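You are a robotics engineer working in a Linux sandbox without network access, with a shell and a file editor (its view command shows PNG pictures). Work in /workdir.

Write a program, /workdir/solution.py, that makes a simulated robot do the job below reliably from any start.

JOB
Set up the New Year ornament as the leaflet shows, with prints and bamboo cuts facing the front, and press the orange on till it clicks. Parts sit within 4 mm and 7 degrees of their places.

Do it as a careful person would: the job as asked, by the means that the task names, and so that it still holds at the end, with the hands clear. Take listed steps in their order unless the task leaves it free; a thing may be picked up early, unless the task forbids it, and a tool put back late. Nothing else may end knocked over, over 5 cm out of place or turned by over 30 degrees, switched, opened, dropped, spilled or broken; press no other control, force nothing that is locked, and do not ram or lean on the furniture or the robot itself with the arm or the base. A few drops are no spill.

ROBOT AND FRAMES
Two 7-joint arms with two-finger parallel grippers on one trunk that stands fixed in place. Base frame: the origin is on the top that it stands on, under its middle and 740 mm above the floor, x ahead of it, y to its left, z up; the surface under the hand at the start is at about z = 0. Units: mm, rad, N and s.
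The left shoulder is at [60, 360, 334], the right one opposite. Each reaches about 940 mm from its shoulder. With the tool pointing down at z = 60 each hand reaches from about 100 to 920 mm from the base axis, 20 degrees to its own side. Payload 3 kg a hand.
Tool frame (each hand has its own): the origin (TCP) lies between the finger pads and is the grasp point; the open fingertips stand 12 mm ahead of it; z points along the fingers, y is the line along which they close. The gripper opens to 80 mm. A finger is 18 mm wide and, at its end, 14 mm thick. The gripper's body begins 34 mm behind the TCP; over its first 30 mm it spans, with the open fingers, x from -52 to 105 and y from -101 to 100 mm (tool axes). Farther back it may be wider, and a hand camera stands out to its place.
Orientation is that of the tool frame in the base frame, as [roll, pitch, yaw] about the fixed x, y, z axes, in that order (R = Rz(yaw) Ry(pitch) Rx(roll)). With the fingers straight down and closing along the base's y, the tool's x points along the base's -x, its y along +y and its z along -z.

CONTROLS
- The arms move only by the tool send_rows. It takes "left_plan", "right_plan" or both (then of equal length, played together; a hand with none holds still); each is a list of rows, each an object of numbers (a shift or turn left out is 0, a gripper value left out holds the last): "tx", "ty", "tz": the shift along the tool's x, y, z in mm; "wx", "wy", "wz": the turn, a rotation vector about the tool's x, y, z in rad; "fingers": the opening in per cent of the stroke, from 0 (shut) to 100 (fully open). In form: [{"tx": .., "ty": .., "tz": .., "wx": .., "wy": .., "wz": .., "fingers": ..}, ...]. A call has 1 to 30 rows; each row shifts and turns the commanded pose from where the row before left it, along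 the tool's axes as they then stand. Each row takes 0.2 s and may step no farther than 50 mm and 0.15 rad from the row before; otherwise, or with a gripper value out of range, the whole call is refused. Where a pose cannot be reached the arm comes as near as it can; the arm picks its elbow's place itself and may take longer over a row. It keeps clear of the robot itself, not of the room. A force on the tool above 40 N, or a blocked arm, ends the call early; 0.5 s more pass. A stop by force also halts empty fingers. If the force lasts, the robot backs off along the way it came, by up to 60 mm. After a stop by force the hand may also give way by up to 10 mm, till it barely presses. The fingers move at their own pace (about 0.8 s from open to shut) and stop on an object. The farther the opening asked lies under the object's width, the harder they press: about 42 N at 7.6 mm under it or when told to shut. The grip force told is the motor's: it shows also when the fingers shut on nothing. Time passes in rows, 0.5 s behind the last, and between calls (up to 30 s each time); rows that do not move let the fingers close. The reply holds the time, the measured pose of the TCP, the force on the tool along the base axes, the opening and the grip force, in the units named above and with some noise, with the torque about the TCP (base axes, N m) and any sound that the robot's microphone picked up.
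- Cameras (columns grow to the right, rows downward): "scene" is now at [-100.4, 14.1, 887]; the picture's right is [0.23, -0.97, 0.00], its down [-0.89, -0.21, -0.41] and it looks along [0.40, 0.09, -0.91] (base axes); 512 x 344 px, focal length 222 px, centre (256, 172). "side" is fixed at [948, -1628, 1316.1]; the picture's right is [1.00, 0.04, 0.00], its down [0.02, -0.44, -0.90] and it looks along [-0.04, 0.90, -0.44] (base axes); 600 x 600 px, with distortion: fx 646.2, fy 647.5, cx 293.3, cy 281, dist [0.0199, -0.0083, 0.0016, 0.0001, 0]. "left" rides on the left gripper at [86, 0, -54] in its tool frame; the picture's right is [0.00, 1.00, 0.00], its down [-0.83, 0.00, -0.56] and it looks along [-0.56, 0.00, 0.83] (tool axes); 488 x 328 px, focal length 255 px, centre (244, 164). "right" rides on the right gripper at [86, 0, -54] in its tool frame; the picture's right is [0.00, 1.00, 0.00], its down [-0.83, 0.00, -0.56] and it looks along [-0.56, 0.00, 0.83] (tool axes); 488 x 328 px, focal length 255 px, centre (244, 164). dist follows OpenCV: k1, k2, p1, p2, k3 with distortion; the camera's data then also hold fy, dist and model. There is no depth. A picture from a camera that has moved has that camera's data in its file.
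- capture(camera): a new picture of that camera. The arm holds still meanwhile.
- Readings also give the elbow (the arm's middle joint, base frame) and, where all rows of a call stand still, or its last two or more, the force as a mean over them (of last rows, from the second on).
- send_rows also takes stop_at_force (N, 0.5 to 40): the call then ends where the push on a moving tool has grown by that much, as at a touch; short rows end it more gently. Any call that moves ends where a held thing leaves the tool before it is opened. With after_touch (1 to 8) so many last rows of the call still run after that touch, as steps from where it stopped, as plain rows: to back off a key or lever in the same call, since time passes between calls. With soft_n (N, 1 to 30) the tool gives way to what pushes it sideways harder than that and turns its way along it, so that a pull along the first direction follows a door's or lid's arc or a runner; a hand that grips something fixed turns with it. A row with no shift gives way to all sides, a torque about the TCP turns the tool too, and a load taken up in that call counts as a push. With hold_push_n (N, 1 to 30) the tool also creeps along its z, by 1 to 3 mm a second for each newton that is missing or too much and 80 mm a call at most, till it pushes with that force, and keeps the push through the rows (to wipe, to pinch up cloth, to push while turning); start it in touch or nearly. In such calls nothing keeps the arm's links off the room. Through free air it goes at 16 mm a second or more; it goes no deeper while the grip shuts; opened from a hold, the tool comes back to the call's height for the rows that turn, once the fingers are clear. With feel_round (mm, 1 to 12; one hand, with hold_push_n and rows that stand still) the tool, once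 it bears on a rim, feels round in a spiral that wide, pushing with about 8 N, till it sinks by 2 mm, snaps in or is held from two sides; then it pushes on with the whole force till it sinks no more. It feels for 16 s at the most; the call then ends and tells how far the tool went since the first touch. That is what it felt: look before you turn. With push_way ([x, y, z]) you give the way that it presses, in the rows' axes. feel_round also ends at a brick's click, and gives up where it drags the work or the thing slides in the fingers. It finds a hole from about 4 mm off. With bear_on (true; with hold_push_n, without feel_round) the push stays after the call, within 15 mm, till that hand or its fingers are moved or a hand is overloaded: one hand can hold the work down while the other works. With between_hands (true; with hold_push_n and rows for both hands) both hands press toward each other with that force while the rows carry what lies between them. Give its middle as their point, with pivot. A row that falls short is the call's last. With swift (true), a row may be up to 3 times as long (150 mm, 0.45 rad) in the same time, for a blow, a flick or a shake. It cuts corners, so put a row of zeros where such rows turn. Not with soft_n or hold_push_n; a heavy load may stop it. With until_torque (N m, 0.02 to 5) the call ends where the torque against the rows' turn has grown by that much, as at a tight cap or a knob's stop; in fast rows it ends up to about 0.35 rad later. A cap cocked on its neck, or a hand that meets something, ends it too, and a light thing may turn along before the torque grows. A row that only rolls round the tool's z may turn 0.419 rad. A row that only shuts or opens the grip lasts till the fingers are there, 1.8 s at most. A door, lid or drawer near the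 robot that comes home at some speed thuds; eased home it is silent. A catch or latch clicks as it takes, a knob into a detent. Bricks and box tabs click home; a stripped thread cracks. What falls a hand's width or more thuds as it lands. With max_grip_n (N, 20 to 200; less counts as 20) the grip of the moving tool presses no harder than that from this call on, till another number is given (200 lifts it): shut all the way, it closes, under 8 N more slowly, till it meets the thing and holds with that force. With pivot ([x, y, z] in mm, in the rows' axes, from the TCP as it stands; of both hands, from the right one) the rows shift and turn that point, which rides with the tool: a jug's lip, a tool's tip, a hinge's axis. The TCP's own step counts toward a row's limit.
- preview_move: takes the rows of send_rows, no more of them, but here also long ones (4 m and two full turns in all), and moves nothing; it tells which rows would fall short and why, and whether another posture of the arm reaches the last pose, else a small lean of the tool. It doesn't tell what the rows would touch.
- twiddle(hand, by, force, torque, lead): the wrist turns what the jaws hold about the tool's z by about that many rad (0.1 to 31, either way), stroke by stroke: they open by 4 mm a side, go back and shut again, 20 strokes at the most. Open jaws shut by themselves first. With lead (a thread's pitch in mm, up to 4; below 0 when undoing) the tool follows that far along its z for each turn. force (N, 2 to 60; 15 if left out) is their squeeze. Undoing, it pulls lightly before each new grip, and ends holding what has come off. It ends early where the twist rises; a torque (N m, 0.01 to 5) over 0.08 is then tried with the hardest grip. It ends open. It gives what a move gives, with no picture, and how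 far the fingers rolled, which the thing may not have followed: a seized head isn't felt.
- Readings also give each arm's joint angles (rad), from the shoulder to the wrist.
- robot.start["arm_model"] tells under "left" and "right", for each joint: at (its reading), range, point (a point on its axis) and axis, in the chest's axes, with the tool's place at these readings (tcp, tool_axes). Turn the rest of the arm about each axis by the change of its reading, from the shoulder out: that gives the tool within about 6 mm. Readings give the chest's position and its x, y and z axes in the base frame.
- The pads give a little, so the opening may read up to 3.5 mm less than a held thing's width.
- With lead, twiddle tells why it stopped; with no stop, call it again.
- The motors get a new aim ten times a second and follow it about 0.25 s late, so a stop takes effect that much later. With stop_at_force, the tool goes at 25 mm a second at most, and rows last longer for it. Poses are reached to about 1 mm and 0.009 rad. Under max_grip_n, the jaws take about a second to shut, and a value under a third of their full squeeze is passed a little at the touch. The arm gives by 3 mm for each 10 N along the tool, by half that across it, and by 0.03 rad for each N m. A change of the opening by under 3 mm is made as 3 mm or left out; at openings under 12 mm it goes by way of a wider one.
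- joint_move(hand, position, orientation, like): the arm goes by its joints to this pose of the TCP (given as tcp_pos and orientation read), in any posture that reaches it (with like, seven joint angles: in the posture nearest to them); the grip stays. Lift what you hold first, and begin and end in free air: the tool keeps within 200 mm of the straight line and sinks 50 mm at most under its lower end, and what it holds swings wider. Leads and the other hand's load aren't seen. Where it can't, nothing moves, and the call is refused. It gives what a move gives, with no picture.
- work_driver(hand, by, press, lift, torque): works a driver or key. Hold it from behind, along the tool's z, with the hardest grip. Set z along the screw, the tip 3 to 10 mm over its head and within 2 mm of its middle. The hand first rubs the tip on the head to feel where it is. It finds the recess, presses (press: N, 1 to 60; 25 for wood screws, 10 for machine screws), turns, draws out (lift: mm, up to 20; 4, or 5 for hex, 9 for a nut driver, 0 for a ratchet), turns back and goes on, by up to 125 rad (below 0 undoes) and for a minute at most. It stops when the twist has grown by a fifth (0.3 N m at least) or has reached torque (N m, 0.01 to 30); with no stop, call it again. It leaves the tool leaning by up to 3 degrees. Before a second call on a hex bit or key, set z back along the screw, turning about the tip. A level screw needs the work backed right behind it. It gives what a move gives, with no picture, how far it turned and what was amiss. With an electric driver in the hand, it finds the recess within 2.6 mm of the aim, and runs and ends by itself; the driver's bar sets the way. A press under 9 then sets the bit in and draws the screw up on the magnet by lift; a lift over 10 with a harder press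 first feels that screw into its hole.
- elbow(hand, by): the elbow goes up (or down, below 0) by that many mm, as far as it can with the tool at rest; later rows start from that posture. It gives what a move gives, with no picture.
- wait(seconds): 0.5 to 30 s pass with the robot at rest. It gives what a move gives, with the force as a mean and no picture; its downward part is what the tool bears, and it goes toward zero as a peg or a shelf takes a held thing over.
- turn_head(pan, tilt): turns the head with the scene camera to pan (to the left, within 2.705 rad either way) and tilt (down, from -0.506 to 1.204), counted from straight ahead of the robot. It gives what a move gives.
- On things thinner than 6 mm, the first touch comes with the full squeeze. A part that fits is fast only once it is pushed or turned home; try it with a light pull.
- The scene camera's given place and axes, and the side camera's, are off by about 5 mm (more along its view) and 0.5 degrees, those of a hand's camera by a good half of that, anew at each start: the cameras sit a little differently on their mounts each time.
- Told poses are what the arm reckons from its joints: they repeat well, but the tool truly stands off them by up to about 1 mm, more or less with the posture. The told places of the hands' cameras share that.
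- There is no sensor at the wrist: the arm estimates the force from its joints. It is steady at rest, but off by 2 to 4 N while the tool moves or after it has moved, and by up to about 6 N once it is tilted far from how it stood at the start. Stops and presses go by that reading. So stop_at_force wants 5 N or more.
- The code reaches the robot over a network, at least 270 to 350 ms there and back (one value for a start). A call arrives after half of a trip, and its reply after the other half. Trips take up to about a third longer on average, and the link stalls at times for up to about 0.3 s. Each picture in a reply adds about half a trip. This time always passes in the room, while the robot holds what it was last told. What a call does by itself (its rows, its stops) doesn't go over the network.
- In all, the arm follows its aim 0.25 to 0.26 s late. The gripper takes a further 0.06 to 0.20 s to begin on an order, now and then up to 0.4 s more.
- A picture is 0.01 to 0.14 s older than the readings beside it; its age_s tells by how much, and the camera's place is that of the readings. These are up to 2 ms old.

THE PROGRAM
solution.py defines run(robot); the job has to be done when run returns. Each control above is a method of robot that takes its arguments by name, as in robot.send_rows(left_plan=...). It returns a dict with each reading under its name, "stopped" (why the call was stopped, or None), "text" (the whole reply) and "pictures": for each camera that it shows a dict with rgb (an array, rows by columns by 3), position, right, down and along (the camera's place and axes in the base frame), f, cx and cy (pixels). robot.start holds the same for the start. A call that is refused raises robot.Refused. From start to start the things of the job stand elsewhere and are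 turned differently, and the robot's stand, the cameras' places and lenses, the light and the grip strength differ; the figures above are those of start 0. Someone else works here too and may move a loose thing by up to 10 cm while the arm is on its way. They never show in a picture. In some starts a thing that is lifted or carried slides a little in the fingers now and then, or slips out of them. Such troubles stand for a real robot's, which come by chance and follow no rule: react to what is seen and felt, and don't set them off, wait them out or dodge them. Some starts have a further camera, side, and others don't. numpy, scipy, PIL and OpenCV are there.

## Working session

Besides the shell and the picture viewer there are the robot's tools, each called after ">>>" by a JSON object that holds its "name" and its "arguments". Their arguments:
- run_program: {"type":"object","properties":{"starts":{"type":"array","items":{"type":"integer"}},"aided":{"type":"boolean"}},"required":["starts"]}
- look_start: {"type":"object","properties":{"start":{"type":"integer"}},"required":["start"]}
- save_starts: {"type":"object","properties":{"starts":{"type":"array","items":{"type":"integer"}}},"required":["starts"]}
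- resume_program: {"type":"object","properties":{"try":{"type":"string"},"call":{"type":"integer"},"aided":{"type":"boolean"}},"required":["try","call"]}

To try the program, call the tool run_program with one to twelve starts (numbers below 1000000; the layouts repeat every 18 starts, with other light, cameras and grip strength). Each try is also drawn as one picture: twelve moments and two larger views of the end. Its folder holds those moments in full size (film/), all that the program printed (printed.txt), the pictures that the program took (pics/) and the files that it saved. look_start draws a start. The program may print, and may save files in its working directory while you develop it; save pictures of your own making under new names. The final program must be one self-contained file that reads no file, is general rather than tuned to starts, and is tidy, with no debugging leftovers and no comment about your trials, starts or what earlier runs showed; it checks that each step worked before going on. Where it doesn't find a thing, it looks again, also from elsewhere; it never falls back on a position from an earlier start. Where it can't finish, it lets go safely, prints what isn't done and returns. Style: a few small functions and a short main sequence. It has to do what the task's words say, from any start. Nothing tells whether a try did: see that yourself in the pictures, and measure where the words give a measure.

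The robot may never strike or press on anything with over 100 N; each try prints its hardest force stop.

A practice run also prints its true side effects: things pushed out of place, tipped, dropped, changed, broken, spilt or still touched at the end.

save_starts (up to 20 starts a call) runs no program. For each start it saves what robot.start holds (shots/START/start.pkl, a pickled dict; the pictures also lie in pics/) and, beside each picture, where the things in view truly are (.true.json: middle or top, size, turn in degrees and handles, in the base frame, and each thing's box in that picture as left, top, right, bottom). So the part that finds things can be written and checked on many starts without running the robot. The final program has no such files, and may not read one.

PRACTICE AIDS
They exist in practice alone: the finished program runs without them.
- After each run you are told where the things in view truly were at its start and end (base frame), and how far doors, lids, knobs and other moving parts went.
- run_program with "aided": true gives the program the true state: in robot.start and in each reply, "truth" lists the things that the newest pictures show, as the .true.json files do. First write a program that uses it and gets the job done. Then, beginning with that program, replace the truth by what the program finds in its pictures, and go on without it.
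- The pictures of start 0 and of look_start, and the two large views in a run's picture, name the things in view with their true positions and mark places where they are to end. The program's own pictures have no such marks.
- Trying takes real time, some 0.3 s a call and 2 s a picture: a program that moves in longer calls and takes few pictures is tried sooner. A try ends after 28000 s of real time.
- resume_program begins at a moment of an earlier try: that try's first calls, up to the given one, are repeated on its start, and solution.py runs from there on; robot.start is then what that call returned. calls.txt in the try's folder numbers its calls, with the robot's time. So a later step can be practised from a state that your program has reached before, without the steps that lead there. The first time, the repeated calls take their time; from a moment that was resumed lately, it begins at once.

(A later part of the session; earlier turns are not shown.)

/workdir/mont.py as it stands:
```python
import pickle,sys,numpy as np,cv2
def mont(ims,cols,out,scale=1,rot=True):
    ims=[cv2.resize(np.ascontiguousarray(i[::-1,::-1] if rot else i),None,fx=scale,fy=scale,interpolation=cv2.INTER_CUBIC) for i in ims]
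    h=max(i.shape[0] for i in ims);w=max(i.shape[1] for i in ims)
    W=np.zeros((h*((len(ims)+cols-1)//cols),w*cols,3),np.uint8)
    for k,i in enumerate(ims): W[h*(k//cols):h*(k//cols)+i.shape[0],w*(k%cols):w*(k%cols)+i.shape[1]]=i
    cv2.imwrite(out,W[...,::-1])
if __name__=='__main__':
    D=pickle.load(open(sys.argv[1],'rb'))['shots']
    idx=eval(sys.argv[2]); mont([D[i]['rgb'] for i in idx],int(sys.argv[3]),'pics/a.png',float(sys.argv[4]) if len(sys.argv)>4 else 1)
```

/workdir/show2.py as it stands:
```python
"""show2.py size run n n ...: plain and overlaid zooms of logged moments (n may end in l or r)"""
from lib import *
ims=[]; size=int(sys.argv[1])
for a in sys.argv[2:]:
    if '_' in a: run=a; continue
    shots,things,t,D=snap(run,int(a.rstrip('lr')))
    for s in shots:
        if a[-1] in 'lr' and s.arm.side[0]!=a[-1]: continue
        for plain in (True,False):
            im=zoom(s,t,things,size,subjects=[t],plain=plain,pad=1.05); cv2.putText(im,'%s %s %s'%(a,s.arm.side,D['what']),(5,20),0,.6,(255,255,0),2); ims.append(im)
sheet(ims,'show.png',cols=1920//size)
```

```bash
cd /workdir && cat src/i_job.py src/j_main.py
```

```text
# ---------------------------------------------------------------- taking and setting a part

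GRIP, TOUCH, BUMP = 25, 7, 12  # N
FAST, SLID = leeway(0.3, 0.3), np.array([4, 0.5, 4, 1.5 * DEG, 5 * DEG, 1.5 * DEG])  # a part's play in the fingers
NUDGES = [(0, 0), (0, 0), (1.3, 0.4), (-1.3, -0.4), (-0.4, 1.3), (0.4, -1.3)]


class Seat:
    """A part's place on its base; `depth` is how far it sinks into or onto what holds it there."""

    def __init__(self, thing, base, place, depth):
        self.thing, self.base, self.place, self.depth, self.tries = thing, base, place, depth, 0

    def goal(self):
        front = self.base if self.base.kind.period else self.base.chain()[0]
        return flat(*self.base.world()[:3, 3], yaw_of(front.world())) @ self.place

    def miss(self):
        """How far the part is beside and above its place, and by how many degrees it is tilted and turned."""
        T, period = inv(self.goal()) @ self.thing.world(), self.thing.kind.period * DEG
        turn = abs((yaw_of(T) + period / 2) % period - period / 2) if period else 0
        return np.array([norm(T[:2, 3]), T[2, 3], np.arccos(min(T[2, 2], 1)) / DEG, turn / DEG])

    def taken(self):
        return (abs(self.miss()) < ((3, 2.5, 5.5, 5) if self.depth else (8, 3, 5.5, 180))).all()

    def accept(self):
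        """Takes the part as resting on its base, whatever height and slight tilt the pictures gave."""
        T = self.thing.world()
        axes = T[:3, :3] if self.thing.kind in SLOTS else spin(Z, yaw_of(T))
        self.thing.attach(self.thing.parent, frame(axes, [*T[:2, 3], self.goal()[2, 3]]))


def seize(cell, pick, force):
    """Brings the hand down to a thing, as its camera guides it, and shuts the fingers."""
    arm, thing, shots = pick.arm, pick.thing, []
    cell.make_way(arm)
    cell.travel(arm, pick.q)
    cell.grip(arm, pick.opening)
    above = apply(thing.world(), thing.shape.corners)[:, 2].max() + 25 - (thing.world() @ pick.hold)[2, 3]
    play = leeway(1, 1, 0.5, 0.5) if thing.parent else leeway(2, 3, 0.7, 0.1) if thing.upright() else leeway(2, 8, tilt=2)
    for height, least in ((above, 0.35), (0, 0.35), (None, -0.1)):
        shots += cell.shoot(arm)
        fit(shots, [thing], cell.things, {thing: play})
        LOG('take', cell, thing, shots[-1:])
        if seen(cell, shots[-1:], thing) < least:
            raise Lost(thing)
        if height is not None and cell.slide(arm, flat(z=height) @ thing.world() @ pick.hold, stop_at_force=BUMP):
            raise Lost(thing)
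    cell.grip(arm, 0, max_grip_n=force)
    LOG('gripped %s %.1f of %.1f pitch %.0f cost %.0f' % (arm.side, arm.width, pick.width, np.arcsin(pick.hold[2, 0]) / DEG, pick.cost), cell, thing, [])
    if not max(pick.width - 4.5, 0.35 * pick.width) < arm.width < pick.width + 3:
        cell.grip(arm, pick.opening)
        raise Lost(thing)


def take(cell, pick):
    """Picks a part up. The shutting fingers centre it and square it up."""
    arm, thing = pick.arm, pick.thing
    seize(cell, pick, GRIP)
    shift, turn = twist(inv(arm.tool) @ thing.world() @ pick.hold).reshape(2, 3)
    thing.parent, thing.T = arm.slip, pose(shift * (X + Z), turn * Y) @ inv(pick.hold)
    arm.load, arm.span = thing, pick.width
    cell.rise(arm)


def watch(cell, arms, seat):
    """Measures the held part against its base. It may have slid in the fingers."""
    shots, thing, slip = cell.shoot(*arms), seat.thing, arms[0].slip
    seen(cell, shots, thing)
    (x, y, z), tcp = thing.T[:3, :3], inv(thing.T)[:3, 3]
    moves = np.array([[*4 * x, 0, 0, 0], [*4 * z, 0, 0, 0], [*np.cross(tcp, y) / 15, *y / 15], [0, 0, 0, *Z / 8]])
    slid = inv(slip.world()) @ climb(shots, thing.kind, thing.world()[None], moves)[0][0]
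    free = {slip: SLID, thing: leeway(0.1, 5, tilt=0.1)}
    best_fit(cell, shots, thing, seat.base, [(thing.T, {slip: FAST}, 0.08), (thing.T, free, 0), (slid, free, -0.02)])
    thing.T, slip.T = slip.T @ thing.T, np.eye(4)
    LOG('watch', cell, thing, shots, seat)
    return shots


def steer(arm, goal):
    """The tool pose that takes the load to the goal. A slight turn is left out, as it would be less exact."""
    now = arm.load.world()
    if apart(now, goal)[1] * max(arm.load.shape.radius, 50) < 0.7:
        return frame(arm.aim[:3, :3], arm.tool[:3, 3] + goal[:3, 3] - now[:3, 3])
    return arm.reckoned(goal @ inv(now) @ arm.stance.T)


def bring_watcher(cell, arm, seat):
    """Puts the other hand where it sees the part go in. Gives the arms whose cameras are of use."""
    thing, goal = seat.thing, seat.goal()
    lower = arm.postures(goal @ inv(thing.T))
    lower = arm.rough_balls(lower[np.nan_to_num(norm(lower - arm.q), nan=np.inf).argmin()])
    others = np.vstack([arm.rough_balls(arm.q), np.nan_to_num(lower)])
    own = unit((arm.tool @ arm.mount.T - arm.tool)[:3, 3] * [1, 1, 0])
    front = goal[:3, 1] * (2 if thing.kind in (BAMBOO, BARREL) else 0.5)
    watcher = cell.aim_camera([cell.other(arm)], goal[:3, 3] + (seat.depth + 8) * Z, (200, 240, 280, 340), (40, 50, 60),
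                              lambda towards: towards @ front + 3 * (towards @ own) ** 2, seat.base.chain(), others)
    return [arm, watcher] if watcher else [arm]


def hover(cell, arm, seat):
    """Carries the part to above its place. Gives the arms that watch it, and the opening to let go with."""
    cell.make_way(arm)
    cell.travel(arm, plan_place(cell, arm, seat.goal())[0])
    shots = watch(cell, [arm], seat)
    base = seat.base.chain()[0]
    LOG('base %.2f %.2f/%d' % (seen(cell, shots, base), *support(shots, [base], cell.things)), cell, None, None)
    share, count = support(shots, [base], cell.things)
    if seat.depth and count > 100 and share < 0.25:
        raise Lost(base)
    q, opening = plan_place(cell, arm, seat.goal())
    cell.travel(arm, q)
    return bring_watcher(cell, arm, seat), opening


def line_up(cell, arms, seat, height):
    """Brings the part exactly over its place, so much above what will take it."""
    for _ in range(3):
        cell.reach(arms[0], steer(arms[0], flat(z=seat.depth + height) @ seat.goal()), stop_at_force=BUMP)
        watch(cell, arms, seat)
        if (abs(seat.miss() - [0, seat.depth + height, 0, 0]) < np.array([1.3, 2, 1.5, 1.5]) * height / 4).all():
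            return


def press(cell, arm):
    """Pushes down ever harder till it clicks. Gives whether it did."""
    for push in (20, 30, 30):
        if 'snap' not in cell.heard and 'click' not in cell.heard:
            cell.call('send_rows', **{f'{arm.side}_plan': [{}] * 12}, hold_push_n=push, max_grip_n=1.4 * push,
                      push_way=(-arm.tool[2, :3]).tolist())
            arm.aim = arm.tool
            LOG('pressed %s %s z %.1f' % (arm.force, cell.heard, arm.tool[2, 3]), cell, None, None)
    return 'snap' in cell.heard or 'click' in cell.heard


def insert(cell, arms, seat):
    """Lets the part sink into its place. Where it meets a rim, it is lifted and tried again a little aside."""
    arm = arms[0]
    line_up(cell, arms, seat, 20)
    for nudge in NUDGES:
        line_up(cell, arms, seat, 4)
        tool, cell.heard = steer(arm, seat.goal() @ flat(*nudge, 0.5)), ''
        cell.reach(arm, flat(z=seat.depth + 2.5) @ tool)
        stopped = cell.slide(arm, tool, step=1.3, stop_at_force=TOUCH)
        LOG('inserted %s %s' % (bool(stopped), arm.force), cell, seat.thing, [])
        watch(cell, arms, seat)
        if seat.thing.kind is not FRUIT and seat.taken():
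            return
        if seat.thing.kind is FRUIT and seat.miss()[1] < 4.5 and press(cell, arm):
            return seat.thing.attach(arm.slip, seat.goal())
        cell.reach(arm, flat(z=max(seat.depth + 4 - seat.miss()[1], 3)) @ arm.aim, step=5)
    raise Trouble(f'the {seat.thing.name} does not go into its place')


def put(cell, arm, seat):
    """Sets the held part in its place and lets go."""
    arms, opening = hover(cell, arm, seat)
    insert(cell, arms, seat)
    seat.thing.attach(seat.base if seat.depth else None)
    arm.load = None
    cell.grip(arm, opening)
    cell.rise(arm)
    shots = cell.shoot(*arms)
    sure = measure(cell, shots, seat.thing) > 0.4
    LOG('verify', cell, seat.thing, shots, seat)
    if not (sure and seat.taken()):
        raise Lost(seat.thing)
    seat.accept()
# ---------------------------------------------------------------- the job

def leaflet_steps(things):
    """The seats, in the order of the leaflet."""
    def the(kind, number=0):
        return [thing for thing in things if thing.kind is kind][number]
    board = the(BOARD)
    return [Seat(the(FOOT), board, flat(0, 0, 14), 7), Seat(the(SCREEN), board, flat(0, 70, 14), 18),
            Seat(the(TRAY), the(FOOT), flat(0, 0, 36.7), 7.5),
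            Seat(the(LARGE), the(TRAY), flat(0, -5, 11), 11), Seat(the(FAN), the(TRAY), flat(0, 38, 11), 18),
            Seat(the(SMALL), the(LARGE), flat(0, 0, 25.7), 8),
            Seat(the(FRUIT), the(SMALL), flat(0, 0, 21.2), 8),
            Seat(the(TUB), board, flat(-100, 18, 14), 8), Seat(the(TUB, 1), board, flat(100, 18, 14), 8),
            Seat(the(BAMBOO), the(TUB), flat(0, 0, 5), 29), Seat(the(BAMBOO, 1), the(TUB, 1), flat(0, 0, 5), 29),
            Seat(the(BARREL), board, flat(80, -50, 14), 8), Seat(the(PLAQUE), board, flat(-80, -52, 14), 12)]


def loose_parts(cell):
    """The parts that stand on the bare table."""
    return [thing for thing in cell.things if not thing.parent and thing.kind not in (BOARD, HOLDER, LEAFLET)]


def spot_seat(cell, thing, T):
    return Seat(thing, cell.board, inv(cell.board.world()) @ T, 0)


def lay_down(cell, arm):
    """Stands the held part on a free spot, or back in its slot."""
    thing = arm.load
    if thing.kind in SLOTS:
        return put(cell, arm, Seat(thing, cell.holder, SLOTS[thing.kind], 20))
    for poses in free_spots(cell):
        cost = ways_to_place(cell, arm, poses).cost[0]
        if cost.min() < np.inf:
            return put(cell, arm, spot_seat(cell, thing, poses[cost.argmin()]))
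    raise NoWay(f'there is no free spot for the {thing.name}')


def persist(cell, step, *arguments, tries=10):
    """Does a step. After a mishap the hands rise, lost things are looked for, and it is tried in another way."""
    for attempt in range(tries):
        try:
            for arm in cell.arms:
                arm.whim = DICE.normal(0, min(attempt, 3) / 4, 7)
                if attempt:
                    cell.rise(arm)
            for thing in cell.things:
                if thing.lost:
                    find_again(cell, thing)
                    thing.lost = False
            return step(cell, *arguments)
        except Trouble as trouble:
            LOG('TROUBLE %s' % trouble, cell, None, None)
            if attempt == tries - 1:
                raise
            print(f'Trying again, as {trouble}.')


def move(cell, pick, seat):
    if pick.cost == np.inf:
        raise NoWay(f'no hand has room to take the {seat.thing.name}')
    take(cell, pick)
    put(cell, pick.arm, seat)


def set_aside(cell, thing, *ways):
    """Stands a part on a free spot, where it suits these ways of handling it."""
    spot = stopover(cell, thing, ways_to_take(cell, thing), *ways)
    LOG('aside to %s' % spot[:2, 3], cell, thing, [])
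    move(cell, Pick(cell, thing, spot), spot_seat(cell, thing, spot))


def clear_around(cell, T, thing):
    """Sets aside the loose part that stands nearest to a pose, save this one."""
    near = [part for part in loose_parts(cell) if part is not thing and apart(part.T, T)[0] < 220]
    for part in sorted(near, key=lambda part: apart(part.T, T)[0] * DICE.uniform(0.8, 1.2)):
        if Pick(cell, part).cost < np.inf:
            return set_aside(cell, part)
    raise NoWay(f'no hand has room for the {thing.name}')


def choose(cell, seat):
    """The best pick for a seat. Of two parts that are alike, the handier becomes the seat's."""
    thing = seat.thing
    parts = [thing] if thing.parent else [part for part in loose_parts(cell) if part.kind is thing.kind]
    for part in parts:
        if part.kind in (BAMBOO, BARREL) and part.upright():
            study(cell, part)
    pick = min([Pick(cell, part, seat.goal()) for part in parts], key=lambda p: (p.cost, p.taking.cost.min()))
    thing.T, pick.thing.T, pick.thing = pick.thing.T, thing.T, thing
    return pick


def set_up(cell, seat):
    """Brings a part to its seat. Where no one grasp will do, it or a neighbour is first stood elsewhere."""
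    thing = seat.thing
    if thing.parent is seat.base and seat.taken():
        return seat.accept()
    for arm in cell.arms:
        if arm.load is thing and seat.tries < 2:
            seat.tries += 1
            return put(cell, arm, seat)
        if arm.load:
            lay_down(cell, arm)
    seat.tries = 0
    for _ in range(6):
        pick = choose(cell, seat)
        sure_of_front = thing.upright() or thing.kind not in (BAMBOO, BARREL)
        if pick.cost < np.inf and sure_of_front:
            return move(cell, pick, seat)
        if pick.leaving.cost.min() == np.inf:
            clear_around(cell, seat.goal(), thing)
        elif pick.taking.cost.min() == np.inf or thing.kind in SLOTS:
            clear_around(cell, thing.world(), thing)
        else:
            set_aside(cell, thing, pick.leaving)
    raise NoWay(f'no hand has room for the {thing.name}')


def withdraw(cell):
    """Empties the hands and parks them."""
    for arm in cell.arms:
        if arm.load:
            lay_down(cell, arm)
    for arm in sorted(cell.arms, key=lambda arm: arm is not cell.newest):
        cell.park(arm)


def run(robot):
    cell, to_do = Cell(robot), None
    try:
        persist(cell, survey, tries=3)
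        to_do = leaflet_steps(cell.things)
        while to_do:
            persist(cell, set_up, to_do[0])
            to_do.pop(0)
    except Trouble as trouble:
        print(f'Not done, as {trouble}:', ', '.join(seat.thing.name for seat in to_do) if to_do else 'all parts')
    for thing in cell.things:
        thing.lost = False
    try:
        persist(cell, withdraw, tries=4)
    except Trouble as trouble:
        print(f'The hands are not parked, as {trouble}.')
```

```bash
cd /workdir && ls runs/021 && cat lib.py && cat t34.py && cat show2.py
```

```text
ls: cannot access 'runs/021': No such file or directory
```

```bash
cd /workdir && cat refine.py && cat t37.py && cat t33.py
```

```text
"""bundle adjustment of a part's dimensions over logged snapshots"""
from lib import *
TN={k.name:n for n,k in KINDS.items()}
class Light(Shape):
    def scatter(s,*a): pass
def outline2(s,thing,things):
    view,shape=s.view(thing),thing.shape
    ends=apply(view,shape.ends.reshape(-1,3)).reshape(-1,2,3)
    facing=dot(shape.sides@view[:3,:3].T,ends.mean(1)[:,None])<0
    edges=np.flatnonzero(facing.any(1)&shape.marked|(facing[:,0]!=facing[:,1]))
    lengths=norm(ends[edges,1]-ends[edges,0])/np.maximum(ends[edges,:,2].mean(1),80)*s.f
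    run,step=np.r_[0,np.cumsum(lengths)],max(2,lengths.sum()/1200)
    marks=np.arange(step/2,run[-1],step); k=np.searchsorted(run,marks)-1
    e,fr=edges[k],((marks-run[k])/lengths[k])[:,None]
    points=shape.ends[e,0]*(1-fr)+shape.ends[e,1]*fr; way=unit(shape.ends[e,1]-shape.ends[e,0])
    sn,px,nr=s.project(thing,points,way); keep=s.within(px)&(sn[:,2]>25)
    e,fr,points,way,sn,px,nr=(a[keep] for a in (e,fr,points,way,sn,px,nr))
    depth,colour=s.trace(s.rays(np.vstack([px+k*nr for k in (0,-.7,.7)])),things)
    keep,(_,b,a)=np.split(depth,3)[0]>sn[:,2]-.6,np.split(s.exposed(colour),3)
    return e[keep],fr[keep],points[keep],way[keep],(a-b)[keep]
def groups(name,pattern='0[2-9]*',held=True,limit=40):
    out=[]
    for run in sorted(glob.glob('/workdir/runs/'+pattern)):
        if not os.path.exists(run+'/log.txt'): continue
        last=None
        for line in open(run+'/log.txt'):
            w=line.split()
            if ' merit ' not in line or not ' '.join(w[3:]).startswith(name+' '): continue
            n=int(w[0]); shots,things,t,D=snap(os.path.basename(run),n); load=any(s.rec['load'] for s in shots)
            u=min([u for u in D['truth'] if u['name']==TN[name]],key=lambda u:norm(u['centre']-apply(t.T,t.shape.middle)))
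            if norm(u['centre']-apply(t.T,t.shape.middle))>6 or u['tilt']>0 or (load and not held): continue
            if last and not load and last['u']==u and not last['load']: last['shots']+=shots; continue
            t.T=flat(*u['centre'][:2],u['centre'][2]-u['size'][2]/2 if load else u['foot_top_z'][0],u['yaw']*DEG if t.kind.period else yaw_of(t.T))
            if t.kind.period==90: t.T=t.T
            last=dict(shots=shots,things=things,t=t,u=u,load=load,tag='%s %d'%(os.path.basename(run),n),T0=t.T.copy()); out.append(last)
    still=[g for g in out if not g['load']]; rest=[g for g in out if g['load']]
    return still[:limit]+rest[::max(1,len(rest)//12)]
def refine(G,builder,theta,sigma=1.,reaches=(3,2,1.5,1.2,1.2),quiet=False):
    names=list(theta); th0=np.array([theta[n] for n in names],float); th=th0.copy(); P=len(th)
    sig=np.array([sigma.get(n,1) if isinstance(sigma,dict) else sigma for n in names])
    mk=lambda v:Light(*builder(**dict(zip(names,v))))
    for reach in reaches:
        shape=mk(th); D=np.array([(mk(th+.01*e).ends-shape.ends)/.01 for e in np.eye(P)])
        H=np.diag(sig**-2.); b=(th0-th)/sig**2; keep=[]; res=[]
        for g in G:
            t=g['t']; t.shape=shape; n=6+6*len(g['shots']); Js,os_,ws=[],[],[]
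            for i,s in enumerate(g['shots']):
                if not hasattr(s,'T0'): s.T0=s.stance.T.copy()
                e,fr,points,way,steps=outline2(s,t,g['things'])
                if not len(e): continue
                sn,px,nr=s.project(t,points,way); off,w=s.seek(px,nr,steps,reach)
                pull=np.c_[nr,-dot(nr,sn[:,:2])/sn[:,2]]*s.f/sn[:,2:]; J=np.zeros((len(e),P+n)); V=s.view(t)
                J[:,:P]=np.einsum('pnk,nk->np',D[:,e,0]*(1-fr)+D[:,e,1]*fr,pull@V[:3,:3])
                J[:,P:P+6]=np.c_[pull@V[:3,:3],np.cross(sn-V[:3,3],pull)@V[:3,:3]]
                V=inv(s.arm.mount.T); J[:,P+6+6*i:P+12+6*i]=-np.c_[pull@V[:3,:3],np.cross(sn-V[:3,3],pull)@V[:3,:3]]
                w=w/(1+(off/(reach/3))**2)*np.where(norm(steps)>45,1,.3); Js.append(J); os_.append(off); ws.append(w); res.append(off[(w>0)&(norm(steps)>45)])
            J,off,w=map(np.concatenate,(Js,os_,ws)); A=J.T*w@J; c=J.T*w@off
            sg=np.concatenate([leeway(.35,.35,.4 if g['load'] else .03,.3 if g['load'] else .02)]+[leeway(.4,.08)]*len(g['shots']))
            mv=np.concatenate([twist(inv(g['T0'])@t.T)]+[twist(inv(s.T0)@s.stance.T) for s in g['shots']])
            K=np.linalg.inv(A[P:,P:]+np.diag(sg**-2.)); c2=c[P:]-mv/sg**2
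            H+=A[:P,:P]-A[:P,P:]@K@A[P:,:P]; b+=c[:P]-A[:P,P:]@K@c2; keep.append((K,c2,A[P:,:P]))
        d=np.linalg.solve(H,b); th+=d
        for g,(K,c2,B) in zip(G,keep):
            for node,st in zip([g['t']]+[s.stance for s in g['shots']],(K@(c2-B@d)).reshape(-1,2,3)): node.T=node.T@pose(*st)
        r=np.concatenate(res)
    for g in G: g['t'].shape=mk(th)
    print('within 1px %.2f, 0.5px %.2f'%((abs(r)<1).mean(),(abs(r)<.5).mean()),len(G),'groups;',' '.join('%s=%.2f(%.2f)'%x for x in zip(names,th,np.sqrt(np.diag(np.linalg.inv(H))))))
    return dict(zip(names,th))
def view(G,count=6,size=480,pad=1.05,skip=0):
    L=sorted([(apply(s.view(g['t']),g['t'].shape.middle)[2],i,j) for i,g in enumerate(G) for j,s in enumerate(g['shots'])])[skip:]
    L=[L[int(k)] for k in np.linspace(0,len(L)*.8,count)]; ims=[]
    for d,i,j in L:
        g=G[i]
        for plain in (True,False):
            im=zoom(g['shots'][j],g['t'],g['things'],size,plain=plain,pad=pad); cv2.putText(im,'%s d%.0f'%(g['tag'],d),(5,20),0,.6,(255,255,0),2); ims.append(im)
    sheet(ims,'show.png',cols=1920//size)
from lib import *
import json
from scipy.optimize import minimize
LAY=pickle.load(open('layouts.pkl','rb'))
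print({tuple(t['size']) for n in LAY for t in LAY[n] if t['name']=='leaflet'},[t for t in LAY[4] if t['name']=='leaflet'])
xs,ys=np.arange(-225,225,1.5),np.arange(330,-15,-1.5); P=np.stack(np.broadcast_arrays(xs[None],ys[:,None],0),-1).reshape(-1,3)
V=[]
for n in (4,9,10,15,16,17,8,1,6):
    L=[t for t in true_things(LAY[n]) if t.kind is LEAFLET][0]; T=L.T@LEAN
    for f in sorted(glob.glob(f'runs/021_start{n}/pics/*.json')):
        if 'scene' in f or 'side' in f: continue
        c=json.load(open(f)); C=frame(np.transpose([c[k] for k in('right','down','along')]),c['position'])
        pr=lambda p:(lambda q:q[:,:2]/np.maximum(q[:,2:],1)*c['f']+[c['cx']-.5,c['cy']-.5])(apply(inv(C)@T,p))
        u=pr(grid(range(-200,201,50),range(0,291,48),[0])); w=((u>0)&(u<[488,225])).all(1).mean(); eye=(inv(T)@C)[:3,3]-[0,145,0]
        if w>.75 and unit(eye)[2]>.55: V.append((inv(C)@L.T,c,cv2.imread(f[:-4]+'png')[...,::-1].astype(np.float32),f))
print(len(V))
def warp(v,y0,lean,P=P,shape=(len(ys),len(xs))):
    q=apply(v[0]@pose((0,y0,0),(lean*DEG,0,0)),P); u=q[:,:2]/np.maximum(q[:,2:],1)*v[1]['f']+[v[1]['cx']-.5,v[1]['cy']-.5]
    im=cv2.remap(v[2],np.float32(u.reshape(*shape,2)),None,cv2.INTER_LINEAR); im[~((u>0)&(u<[487,225])).all(1).reshape(shape)]=np.nan; return im
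def cost(p):
    A=np.array([warp(v,*p).mean(2)[40:-12,20:-20] for v in V]); A/=np.nanmedian(A,(1,2))[:,None,None]; return np.nanmean(abs(A-np.nanmedian(A,0)))
import warnings; warnings.simplefilter('ignore')
r=minimize(cost,[-96,63],method='Nelder-Mead',options=dict(initial_simplex=[[-96,63],[-92,63],[-96,60]],xatol=.2,fatol=1e-3)); print(r.x,r.fun,cost([-96,65]))
xs,ys=np.arange(-225,225,.5),np.arange(320,-15,-.5); P=np.stack(np.broadcast_arrays(xs[None],ys[:,None],0),-1).reshape(-1,3)
A=np.array([warp(v,*r.x,P,(len(ys),len(xs))) for v in V]); A*=170/np.nanpercentile(A,70,axis=(1,2))[:,None,None]
im=np.uint8(np.nan_to_num(np.nanmedian(A,0)).clip(0,255)); np.save('leaf.npy',im)
for x in range(-200,201,20): cv2.line(im,(int((x+225)/.5),0),(int((x+225)/.5),8),(0,0,255)); cv2.putText(im,str(x),(int((x+225)/.5)-12,20),0,.35,(0,0,255))
for y in range(0,301,20): cv2.line(im,(0,int((320-y)/.5)),(8,int((320-y)/.5)),(0,0,255)); cv2.putText(im,str(y),(8,int((320-y)/.5)+4),0,.35,(0,0,255))
sheet([im],'leaf.png',1)
from lib import *
cell,shots,D=load(sys.argv[1]); truth=true_things(D['truth']); n=D['n']
things=[t for t in truth if t.kind in (BOARD,HOLDER,SCREEN,FAN,PLAQUE)]; b=things[0]
fit(shots[:n],[b],things,{b:leeway(8,3,.05,.02),**{a.mount:leeway(4,.5) for a in cell.arms}},(6,4,3,2,1.5))
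L=[t for t in truth if t.kind is LEAFLET][0]; print(n,L.T[:2,3],yaw_of(L.T)/DEG)
pl=[s.bleached(things) for s in shots[:n]]
for s in pl: s.set_backdrop(things)
print('true',merit(pl,L,things+[L]),support(pl,[L],things+[L]),likeness(pl,LEAFLET,L.T[None]))
ts=[]
for T in candidates(pl,LEAFLET,things,EVERYWHERE):
    t=Thing(LEAFLET,T); m=settle(pl,t,things+[t]); print(T[:2,3],yaw_of(T)/DEG,'->',t.T[:2,3],yaw_of(t.T)/DEG,m,support(pl,[t],things+[t]),likeness(pl,LEAFLET,t.T[None])); ts.append(t)
ims=[draw(s,[L],things+[L],k=1) for s in pl]+[draw(s,[ts[0]],things+[ts[0]],k=1) for s in shots[:n]]
sheet([cv2.resize(ims[k],(400,269)) for k in (2,3,4,7,8,9,n+2,n+3,n+4,n+7,n+8,n+9) if k<len(ims)],'leaf.png',3)
```

```bash
cd /workdir && ls runs | tail -14 && cat lib.py && cat t34.py && cat show2.py; df -h /workdir | tail -1
```

```text
020_start10
020_start13
020_start4
020_start8
021_start1
021_start10
021_start13
021_start15
021_start16
021_start17
021_start4
021_start6
021_start8
021_start9
"""offline helpers: rebuilds a Cell and Shots from a survey.pkl"""
import pickle,glob,time,sys,numpy as np,cv2
src=''.join(open(f).read()+'\n' for f in sorted(glob.glob('/workdir/src/*.py')))
import os
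open('/workdir/_joined%d.tmp'%os.getpid(),'w').write(src); os.replace('/workdir/_joined%d.tmp'%os.getpid(),'/workdir/_joined.py')
from _joined import *
import _joined as S
S.LOG=lambda *a:None
from mont import mont
np.set_printoptions(precision=2,suppress=True,linewidth=170)
KINDS={'lacquer board':BOARD,'offering stand foot':FOOT,'offering tray':TRAY,'large mochi':LARGE,'small mochi':SMALL,'straw tub':TUB,'bamboo bundle':BAMBOO,'sake barrel':BARREL,'gold screen':SCREEN,'red fan':FAN,'greeting plaque':PLAQUE,'toy orange':FRUIT,'leaflet':LEAFLET,'ornament holder':HOLDER}
class Fake:
    def __init__(s,start): s.start=start
def true_things(truth):
    return [Thing(KINDS[t['name']],flat(*t['centre'][:2],t['foot_top_z'][0],t['yaw']*DEG)) for t in truth if t['name'] in KINDS]
def load(path):
    D=pickle.load(open(path,'rb')); cell=Cell(Fake(D['start'])); shots=[]
    for r in D['raw']:
        arm=cell.arms[r['side']=='right']; arm.stance=Node(r['tool']); s=Shot(arm,r['pic'],r['balls'],cell.table); s.raw=r['pic']['rgb']; shots.append(s)
    learn_table(cell,shots[:8])
    for s in shots[8:]: s.balance(); s.table=cell.table
    return cell,shots,D
def draw(shot,things,allthings=None,k=2,img=None):
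    im=cv2.resize(np.clip(shot.image if img is None else img,0,255).astype(np.uint8),None,fx=k,fy=k,interpolation=cv2.INTER_CUBIC)
    for t in things:
        p,w,st=shot.outline(t,allthings or things)
        if len(p):
            for u in (shot.project(t,p,w)[1]+.5)*k: im[int(u[1]),int(u[0])]=(0,255,255)
    return im
SURVEYS=sorted(glob.glob('/workdir/runs/*/survey.pkl'))
def posed(path):
    """a survey with mounts and things fitted from the truth"""
    cell,shots,D=load(path); things=true_things(D['truth']); board=[t for t in things if t.kind is BOARD][0]; n=D['n']
    loose={board:leeway(3,2,.1,.01),**{a.mount:leeway(4,.6) for a in cell.arms}}
    fit(shots[n:],[board],things,loose,(8,6,4,3,2,1.5))
    loose.update({s.stance:leeway(.3,.05) for s in shots}); loose.update({t:leeway(.4,.4,.01,.01) for t in things if t is not board})
    fit(shots,things,things,loose,(4,2,1.5))
    return cell,shots,D,things
BYNAME={k.name:k for k in (BOARD,HOLDER,LEAFLET,FOOT,SCREEN,TRAY,LARGE,FAN,SMALL,FRUIT,TUB,BAMBOO,BARREL,PLAQUE)}
class FakeArm: pass
def snap(run,n):
    """a logged moment: shots, things, the subject, the record"""
    D=pickle.load(open(glob.glob(f'/workdir/runs/{run}')[0]+'/s%03d.pkl'%n,'rb')); shots=[]
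    for r in D['shots']:
        a=FakeArm(); a.side=r['side']; a.stance=Node(r['stance']); a.mount=Node(r['mount']); a.gain=r['gain']
        rgb=cv2.imdecode(r['jpg'],1)
        s=Shot(a,dict(rgb=rgb,f=r['f'],cx=r['centre'][0]+.5,cy=r['centre'][1]+.5),r['balls'],r['table']); s.balance(); s.raw=rgb; s.rec=r; shots.append(s)
    things=[Thing(BYNAME[name],T) for name,T in D['things']]
    return shots,things,things[D['thing']],D
def zoom(shot,thing,things,size=480,subjects=None,plain=False,pad=1.25):
    c=apply(shot.view(thing),thing.shape.middle); u=shot.pixels(c); r=max(min(thing.shape.radius*pad/max(c[2],50)*shot.f,200),20); k=size/2/r
    M=np.array([[k,0,size/2-k*u[0]],[0,k,size/2-k*u[1]]]); im=cv2.warpAffine(np.clip(shot.image,0,255).astype(np.uint8),M,(size,size),flags=cv2.INTER_CUBIC)
    if not plain:
        for t in subjects or [thing]:
            p,w,st=shot.outline(t,things)
            if len(p):
                for v,s in zip(shot.project(t,p,w)[1]*k+M[:,2],st): cv2.circle(im,(int(v[0]),int(v[1])),1,(0,255,255) if norm(s)>45 else (255,0,255),-1)
    return im
def sheet(ims,name,cols=4):
    ims=list(ims)
    while len(ims)%cols: ims.append(ims[0]*0)
    cv2.imwrite('/workdir/pics/'+name,np.vstack([np.hstack(ims[i:i+cols]) for i in range(0,len(ims),cols)])[...,::-1])
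"""a mock robot that follows orders exactly, with vision replaced by the truth: tests the logic and the planner"""
from lib import *
import traceback
LAY=pickle.load(open('layouts.pkl','rb'))
class Mock:
    class Refused(Exception): pass
    def __init__(s,start):
        s.start=start; s.r={k:v for k,v in start.items()}; s.r['stopped']=None; s.n=0
    def tool(s,side): return frame(Rotation.from_euler('xyz',s.r[side+'_orientation']).as_matrix(),s.r[side+'_tcp_pos'])
    def set(s,side,T,q):
        s.r[side+'_orientation']=Rotation.from_matrix(T[:3,:3]).as_euler('xyz'); s.r[side+'_tcp_pos']=T[:3,3]; s.r[side+'_joint angles']=q
    def wait(s,**k): return s.r
    def joint_move(s,hand,position,orientation,like):
        s.n+=1; s.set(hand,frame(Rotation.from_euler('xyz',orientation).as_matrix(),position),np.array(like)); return s.r
    def send_rows(s,**k):
        side='left' if 'left_plan' in k else 'right'; T=s.tool(side); arm=s.cell.arms[side=='right']; q=np.array(s.r[side+'_joint angles']); s.n+=1
        for row in k[side+'_plan']:
            if 'tx' in row:
                T=T@pose([row[a] for a in('tx','ty','tz')],[row[a] for a in('wx','wy','wz')]); Q=arm.postures(T); d=np.nan_to_num(norm(Q-q),nan=9)
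                if d.min()<1: q=Q[d.argmin()]
                else: print('   jump',side,T[:3,3])
            if 'fingers' in row: s.r[side+'_gripper_width']=row['fingers']*.8 or s.width
        s.r['heard']='snap' if 'hold_push_n' in k else ''
        s.set(side,T,q); return s.r
def LOG(what,cell,t,shots,seat=None):
    if any(w in what for w in('TROUBLE','aside','shift')) or VERBOSE and 'gripped' in what: print('  ',t and t.name,what,flush=True)
S.LOG=LOG; VERBOSE='-v' in sys.argv
class NoShot:
    def __init__(s,arm): s.arm=arm; s.T=arm.tool@arm.mount.T
    def camera(s): return s.T
S.Cell.shoot=lambda self,*arms:[NoShot(a) for a in arms]
S.fit=lambda *a,**k:None; S.seen=S.measure=S.settle=lambda *a:1; S.support=lambda *a:(1,1); S.watch=lambda *a:[]
_seize=S.seize
def seize(cell,pick,force): cell.robot.width=pick.width; _seize(cell,pick,force)
S.seize=seize
for n in [int(a) for a in sys.argv[1:] if a[0]!='-']:
    robot=Mock(pickle.load(open(f'shots/{n}/start.pkl','rb'))); t0=time.time()
    def survey(cell):
        robot.cell=cell; cell.things=true_things(LAY[n%18]); cell.floor=FREE_AIR
        cell.board,cell.holder=[[t for t in cell.things if t.kind is k][0] for k in(BOARD,HOLDER)]
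        for t in cell.things:
            if t.kind in SLOTS: t.attach(cell.holder)
        for a in cell.arms: cell.hop(a,PARKED)
    S.survey=survey; print('layout',n,flush=True)
    try: S.run(robot)
    except Exception: traceback.print_exc()
    print('   %d moves, %.0f s'%(robot.n,time.time()-t0),flush=True)
"""show2.py size run n n ...: plain and overlaid zooms of logged moments (n may end in l or r)"""
from lib import *
ims=[]; size=int(sys.argv[1])
for a in sys.argv[2:]:
    if '_' in a: run=a; continue
    shots,things,t,D=snap(run,int(a.rstrip('lr')))
    for s in shots:
        if a[-1] in 'lr' and s.arm.side[0]!=a[-1]: continue
        for plain in (True,False):
            im=zoom(s,t,things,size,subjects=[t],plain=plain,pad=1.05); cv2.putText(im,'%s %s %s'%(a,s.arm.side,D['what']),(5,20),0,.6,(255,255,0),2); ims.append(im)
sheet(ims,'show.png',cols=1920//size)
/dev/vda        252G  3.5G   78G   5% /
```

```bash
cd /workdir && grep -v guesses runs/021_start8/log.txt | sed -n '30,110p' | cut -c1-220; cat runs/021_start8/printed.txt | head -20
```

```text
  1 c89 t269 survey fan [ 509.9 -155.1    8. ] -113 err [-0.1 -0.1  0. ] yaw -0 tilt 0/0
  1 c89 t269 survey plaque [ 466.9 -256.4    8. ] -113 err [-0.1  0.6  0. ] yaw -0 tilt 0/0
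  1 c89 t269 survey leaflet [687.3 191.7   0. ] -96 err [ 0.3 -0.3 -1.4] yaw -0 tilt 0/0
  1 c89 t269 survey tray [233.  450.5  -0. ] 72 err [ 0.   0.5 -0.5] yaw 0 tilt 0/0
  1 c89 t269 survey foot [246.9 282.6   0. ] 14 err [-0.1  0.6  0. ] yaw 1 tilt 0/0
  1 c89 t269 survey large mochi [419.4 381.9   0. ] 1 err [ 0.4  0.9 -0.1] yaw 0 tilt 0/0
  1 c89 t269 survey small mochi [405.9 240.2   0. ] 0 err [-0.1  0.2 -0.5] yaw 0 tilt 0/0
  1 c89 t269 survey orange [444.6 481.9   0. ] -2 err [-0.4 -0.1  0.1] yaw 0 tilt 0/0
  1 c89 t269 survey bamboo [ 286.3 -131.     0. ] -37 err [0.3 0.  0.3] yaw 0 tilt 0/0
  1 c89 t269 survey bamboo [ 337.4 -187.8    0. ] -140 err [0.4 0.2 0.3] yaw 1 tilt 0/0
  1 c89 t269 survey barrel [ 323.  -355.9    0. ] 29 err [ 0. -0.  0.] yaw 1 tilt 0/0
  1 c89 t269 survey tub [321.5 195.4   0.1] 1 err [-0.5  0.4 -0. ] yaw -0 tilt 0/0
  1 c89 t269 survey tub [ 191.3 -111.1    0. ] 3 err [-0.7 -0.1 -0.1] yaw -0 tilt 0/0
  2 c97 t294 foot take merit 0.88 r0.70/357 miss  err [0.1 0.7 0.2] yaw 0 tilt 0/0 
  3 c100 t299 foot take merit 0.89 r0.72/390 miss  err [-0.1  0.8  0.3] yaw 0 tilt 0/0 
  4 c103 t302 foot take merit 0.79 r0.58/287 miss  err [-0.   0.9  0.3] yaw 0 tilt 0/0 
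  5 c104 t304 foot gripped right 53.9 of 54.0 pitch 0 cost 6  miss   
  6 c110 t317 foot watch merit 0.87 r0.63/267 miss [  0.3 106.1   0.2   0. ] err [-0.   0.4  0.1] yaw 0 tilt 0/0 slip [-0.  0. -0.  0.  0.  0.]
        base 1.41 0.94/547 
  7 c117 t337 foot watch merit 1.08 r0.73/268 l0.77/150 miss [ 0.5 27.3  0.1  0.1] err [0.6 0.6 0.3] yaw 0 tilt 0/0 slip [ 0.1 -0.   0.  -0.1  0.1  0. ]
  8 c121 t347 foot watch merit 1.06 r0.69/267 l0.80/150 miss [ 0.4 11.2  0.1  0.1] err [0.7 0.3 0.2] yaw 0 tilt 0/0 slip [ 0.1 -0.   0.  -0.1  0.1 -0. ]
  9 c123 t353 foot inserted False [-0.6 -0.3 -1.6]  miss   
 10 c126 t359 foot watch merit 1.01 r0.75/267 l0.81/146 miss [0.4 0.9 0.1 0.1] err [ 0.6  0.5 -0.1] yaw 0 tilt 0/0 slip [ 0.1 -0.   0.  -0.1  0.1 -0. ]
 11 c132 t367 foot verify merit 1.28 r0.96/504 l0.95/265 miss [0.5 0.4 0.1 0.1] err [ 0.4 -0.1  0.4] yaw 0 tilt 0/0 
 12 c145 t389 screen take merit 1.02 l0.75/378 miss  err [ 0.4  0.5 -0.5] yaw 0 tilt 0/0 
 13 c148 t392 screen take merit 0.98 l0.81/347 miss  err [ 0.4  0.5 -0.5] yaw -0 tilt 0/0 
 14 c151 t396 screen take merit 0.53 l0.71/238 miss  err [ 0.5  0.3 -0.7] yaw -0 tilt 0/0 
 15 c152 t399 screen gripped left 3.8 of 4.0 pitch 10 cost 5  miss   
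 16 c161 t422 screen watch merit 0.19 l0.85/145 miss [ 7.2 94.7  4.5  0.3] err [ -0.3  -3.2 -12. ] yaw -0 tilt 4/0 slip [0. 0. 0. 0. 0. 0.]
        base 1.42 0.94/677 
    REFUSED left from [-0.65, 0.23, 1.6, 2.31, -0.22, 0.96, -1.9] to [-0.61, -0.43, 1.47, 2.19, 0.77, 0.75, -2.56] other [-1.5, -0.4, -0.0, 1.9, -0.0, 1.5, -0.8] room 32.0 load screen joint_move was refused: it found no 
 17 c172 t454 screen watch merit 0.07 l0.00/22 r0.59/110 miss [ 3.2 37.8  3.6  0.5] err [ -0.   -2.9 -12.9] yaw -0 tilt 4/4 slip [ 3.5  0.9  3.1  0.9 -3.5 -0.1]
 18 c176 t463 screen watch merit 0.45 l0.68/50 r0.84/108 miss [ 1.5 22.1  0.6  0.3] err [  1.1  -2.1 -12.4] yaw -0 tilt 1/1 slip [ 3.6  1.3  3.1  1.5 -3.4  0.4]
 19 c180 t472 screen watch merit 0.55 l0.90/42 r0.88/128 miss [ 0.8 22.1  0.3  0.1] err [  1.2  -2.3 -12.5] yaw -1 tilt 0/0 slip [ 3.7  1.4  3.   1.7 -3.4  0.5]
    stopped: send_rows stopped in row 15 (left hand): the force on the tool changed by as much as was asked; the 
 20 c182 t480 screen inserted True [-1.4 -0.1  0. ]  miss   
 21 c185 t487 screen watch merit 0.47 l0.69/213 r0.72/130 miss [0.2 6.  0.2 0. ] err [  0.2  -2.  -12.6] yaw -1 tilt 0/1 slip [ 3.8  1.2  3.   2.  -3.4  0.5]
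 22 c190 t498 screen watch merit 0.50 l0.77/115 r0.86/129 miss [ 0.1 21.9  0.2  0. ] err [  0.3  -2.7 -12.7] yaw -1 tilt 0/1 slip [ 3.8  1.2  3.   1.8 -3.4  0.6]
    stopped: send_rows stopped in row 15 (left hand): the force on the tool changed by as much as was asked; the 
 23 c192 t507 screen inserted True [-0.9  0.8  0.7]  miss   
 24 c195 t514 screen watch merit 0.41 l0.61/197 r0.72/135 miss [0.6 5.9 0.2 0. ] err [  0.6  -2.3 -12.6] yaw -1 tilt 0/1 slip [ 3.9  1.2  3.   2.  -3.4  0.6]
 25 c200 t527 screen watch merit 0.53 l0.91/70 r0.81/129 miss [ 0.1 22.8  0.6  0. ] err [  0.6  -2.4 -11.7] yaw -1 tilt 1/1 slip [ 4.3  1.3  2.8  1.7 -3.9  0.5]
    stopped: send_rows stopped in row 13 (left hand): the force on the tool changed by as much as was asked; the 
 26 c202 t536 screen inserted True [-0.7 -0.1 -0.2]  miss   
 27 c205 t542 screen watch merit 0.45 l0.72/129 r0.74/140 miss [0.6 8.8 0.5 0.1] err [ 1.2 -1.8 -9.7] yaw -1 tilt 1/0 slip [ 4.7  1.3 -0.5  1.9 -3.3  0.5]
 28 c210 t555 screen watch merit 0.46 l0.78/67 r0.86/132 miss [ 0.7 22.6  0.4  0. ] err [ 0.7 -2.4 -9. ] yaw -1 tilt 0/1 slip [ 4.7  1.3 -0.5  1.7 -3.4  0.5]
    stopped: send_rows stopped in row 12 (left hand): the force on the tool changed by as much as was asked; the 
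 29 c212 t562 screen inserted True [-1.5 -0.3  0.5]  miss   
 30 c215 t570 screen watch merit 0.33 l0.61/205 r0.69/146 miss [1.  9.6 0.2 0. ] err [ 1.1 -2.  -9. ] yaw -1 tilt 0/1 slip [ 4.7  1.2 -0.5  1.9 -3.4  0.6]
 31 c220 t581 screen watch merit 0.50 l0.87/68 r0.83/132 miss [ 0.7 22.5  0.6  0. ] err [ 0.1 -2.1 -8.1] yaw -1 tilt 1/1 slip [ 4.8  1.2 -0.7  1.7 -3.7  0.6]
    stopped: send_rows stopped in row 12 (left hand): the force on the tool changed by as much as was asked; the 
 32 c222 t589 screen inserted True [-2.2  0.8  1.1]  miss   
 33 c225 t595 screen watch merit 0.50 l0.79/67 r0.75/133 miss [1.8 6.3 0.6 0.1] err [  1.3  -2.2 -12.3] yaw -1 tilt 1/0 slip [ 4.4  1.3  2.2  1.9 -3.   0.4]
 34 c230 t605 screen watch merit 0.62 l1.00/64 r0.89/128 miss [ 0.8 22.1  0.3  0.1] err [  0.7  -2.4 -11.4] yaw -1 tilt 0/1 slip [ 4.4  1.3  2.1  1.7 -3.1  0.5]
    stopped: send_rows stopped in row 13 (left hand): the force on the tool changed by as much as was asked; the 
 35 c232 t614 screen inserted True [-1.7  0.2  1.8]  miss   
 36 c235 t620 screen watch merit 0.43 l0.88/41 r0.75/136 miss [1.3 7.1 0.3 0.1] err [  1.   -2.5 -11.5] yaw -1 tilt 0/1 slip [ 4.3  1.3  2.1  1.8 -3.1  0.4]
        TROUBLE the screen does not go into its place c236
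 37 c243 t639 screen watch merit -0.03 l0.32/174 miss [  7.4 106.1   0.2   0.6] err [  8.9  -1.8 -12.5] yaw -0 tilt 0/1 slip [12.   0.7  3.6  2.  -3.  -0. ]
        base 1.45 0.97/680 
 38 c251 t661 screen watch merit 0.16 l0.77/199 r0.20/138 miss [ 9.  36.4  3.3  0.5] err [ 11.3  -6.2 -14.3] yaw 1 tilt 3/1 slip [14.1  2.2  6.6 -1.2 -3.5 -0.9]
 39 c255 t669 screen watch merit 0.24 l0.97/154 r0.19/136 miss [ 2.1 34.5  0.7  0.3] err [ 12.3  -6.4 -18.1] yaw 0 tilt 1/3 slip [14.   2.8  9.4 -1.3 -3.  -1.2]
 40 c259 t676 screen watch merit 0.33 l0.96/146 r0.27/128 miss [ 2.  22.1  0.7  0.5] err [ 13.8  -6.8 -17.5] yaw 1 tilt 1/3 slip [14.7  2.8  9.4 -1.3 -2.5 -1.4]
 41 c263 t682 screen watch merit 0.31 l0.94/167 r0.28/129 miss [ 2.  21.9  0.5  0.2] err [ 13.8  -6.9 -18.6] yaw 1 tilt 1/3 slip [15.   3.   9.3 -1.4 -2.3 -1.6]
 42 c267 t690 screen watch merit 0.26 l0.97/156 r0.19/128 miss [ 1.8 21.8  0.6  0.3] err [ 14.7  -6.8 -18.7] yaw 1 tilt 1/3 slip [15.7  3.1  9.3 -1.5 -1.7 -1.8]
 43 c269 t698 screen inserted False [ 0.2 -0.6  1.7]  miss   
 44 c272 t703 screen watch merit 0.21 l0.91/95 r0.09/130 miss [2.1 0.1 0.7 0. ] err [ 15.8  -7.6 -18.4] yaw 1 tilt 1/4 slip [16.3  3.3  9.2 -1.7 -1.2 -2.1]
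 45 c278 t711 screen verify merit -0.09 l0.57/106 r0.10/131 miss [3.1 0.2 2.  2.3] err [12.1 44.7 54.6] yaw 0 tilt 2/108 
        TROUBLE the screen is not where it was c278
        find board 1.12 [[ -0.    0.    1. ]
 [306.5  51.5  -0. ]] 
 46 c300 t745 board found again merit 1.28 l0.75/519 r0.84/496 miss  err [ 0.   0.2 -1. ] yaw 0 tilt 0/0 
        find screen 0.13 [[  0.    0.    1. ]
 [298.8 -42.4  -0. ]] 
        find screen 0.04 [[  0.   -0.    1. ]
 [259.  -42.2   0. ]] 
        find screen 0.04 [[  0.   -0.    1. ]
 [257.7 -42.9  -0. ]] 
        find screen 0.00 False 
        find screen 0.17 [[  0.   -0.    1. ]
 [308.3 -77.   -0. ]] 
Trying again, as the screen does not go into its place.
Trying again, as the screen is not where it was.
Trying again, as the screen is nowhere to be seen.
Trying another view, as the left arm has no clear way.
Trying another view, as the left arm has no clear way.
Trying another view, as the left arm has no clear way.
Trying another view, as the left arm has no clear way.
Trying again, as the screen is nowhere to be seen.
Trying again, as the screen is nowhere to be seen.
Trying again, as the screen is nowhere to be seen.
Trying again, as the screen is nowhere to be seen.
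Trying again, as the screen is nowhere to be seen.
Trying again, as the screen is nowhere to be seen.
Trying another view, as the left arm has no clear way.
Not done, as the screen is nowhere to be seen: screen, tray, large mochi, fan, small mochi, orange, tub, tub, bamboo, bamboo, barrel, plaque
```

```bash
cd /workdir && export OMP_NUM_THREADS=1 OPENBLAS_NUM_THREADS=1 && sed -n '/ 15 c152/,/ 21 c185/p' runs/021_start8/log.txt | grep guesses; python show2.py 480 021_start8 14 16 19 21l
```

```text
        guesses [  1. -39.  20.] 
        guesses [  7.   7. -10.] 
        guesses [53. 34. 31.] 
        guesses [62. 33. 35.] 
        guesses [55. 54. 48.] 
```

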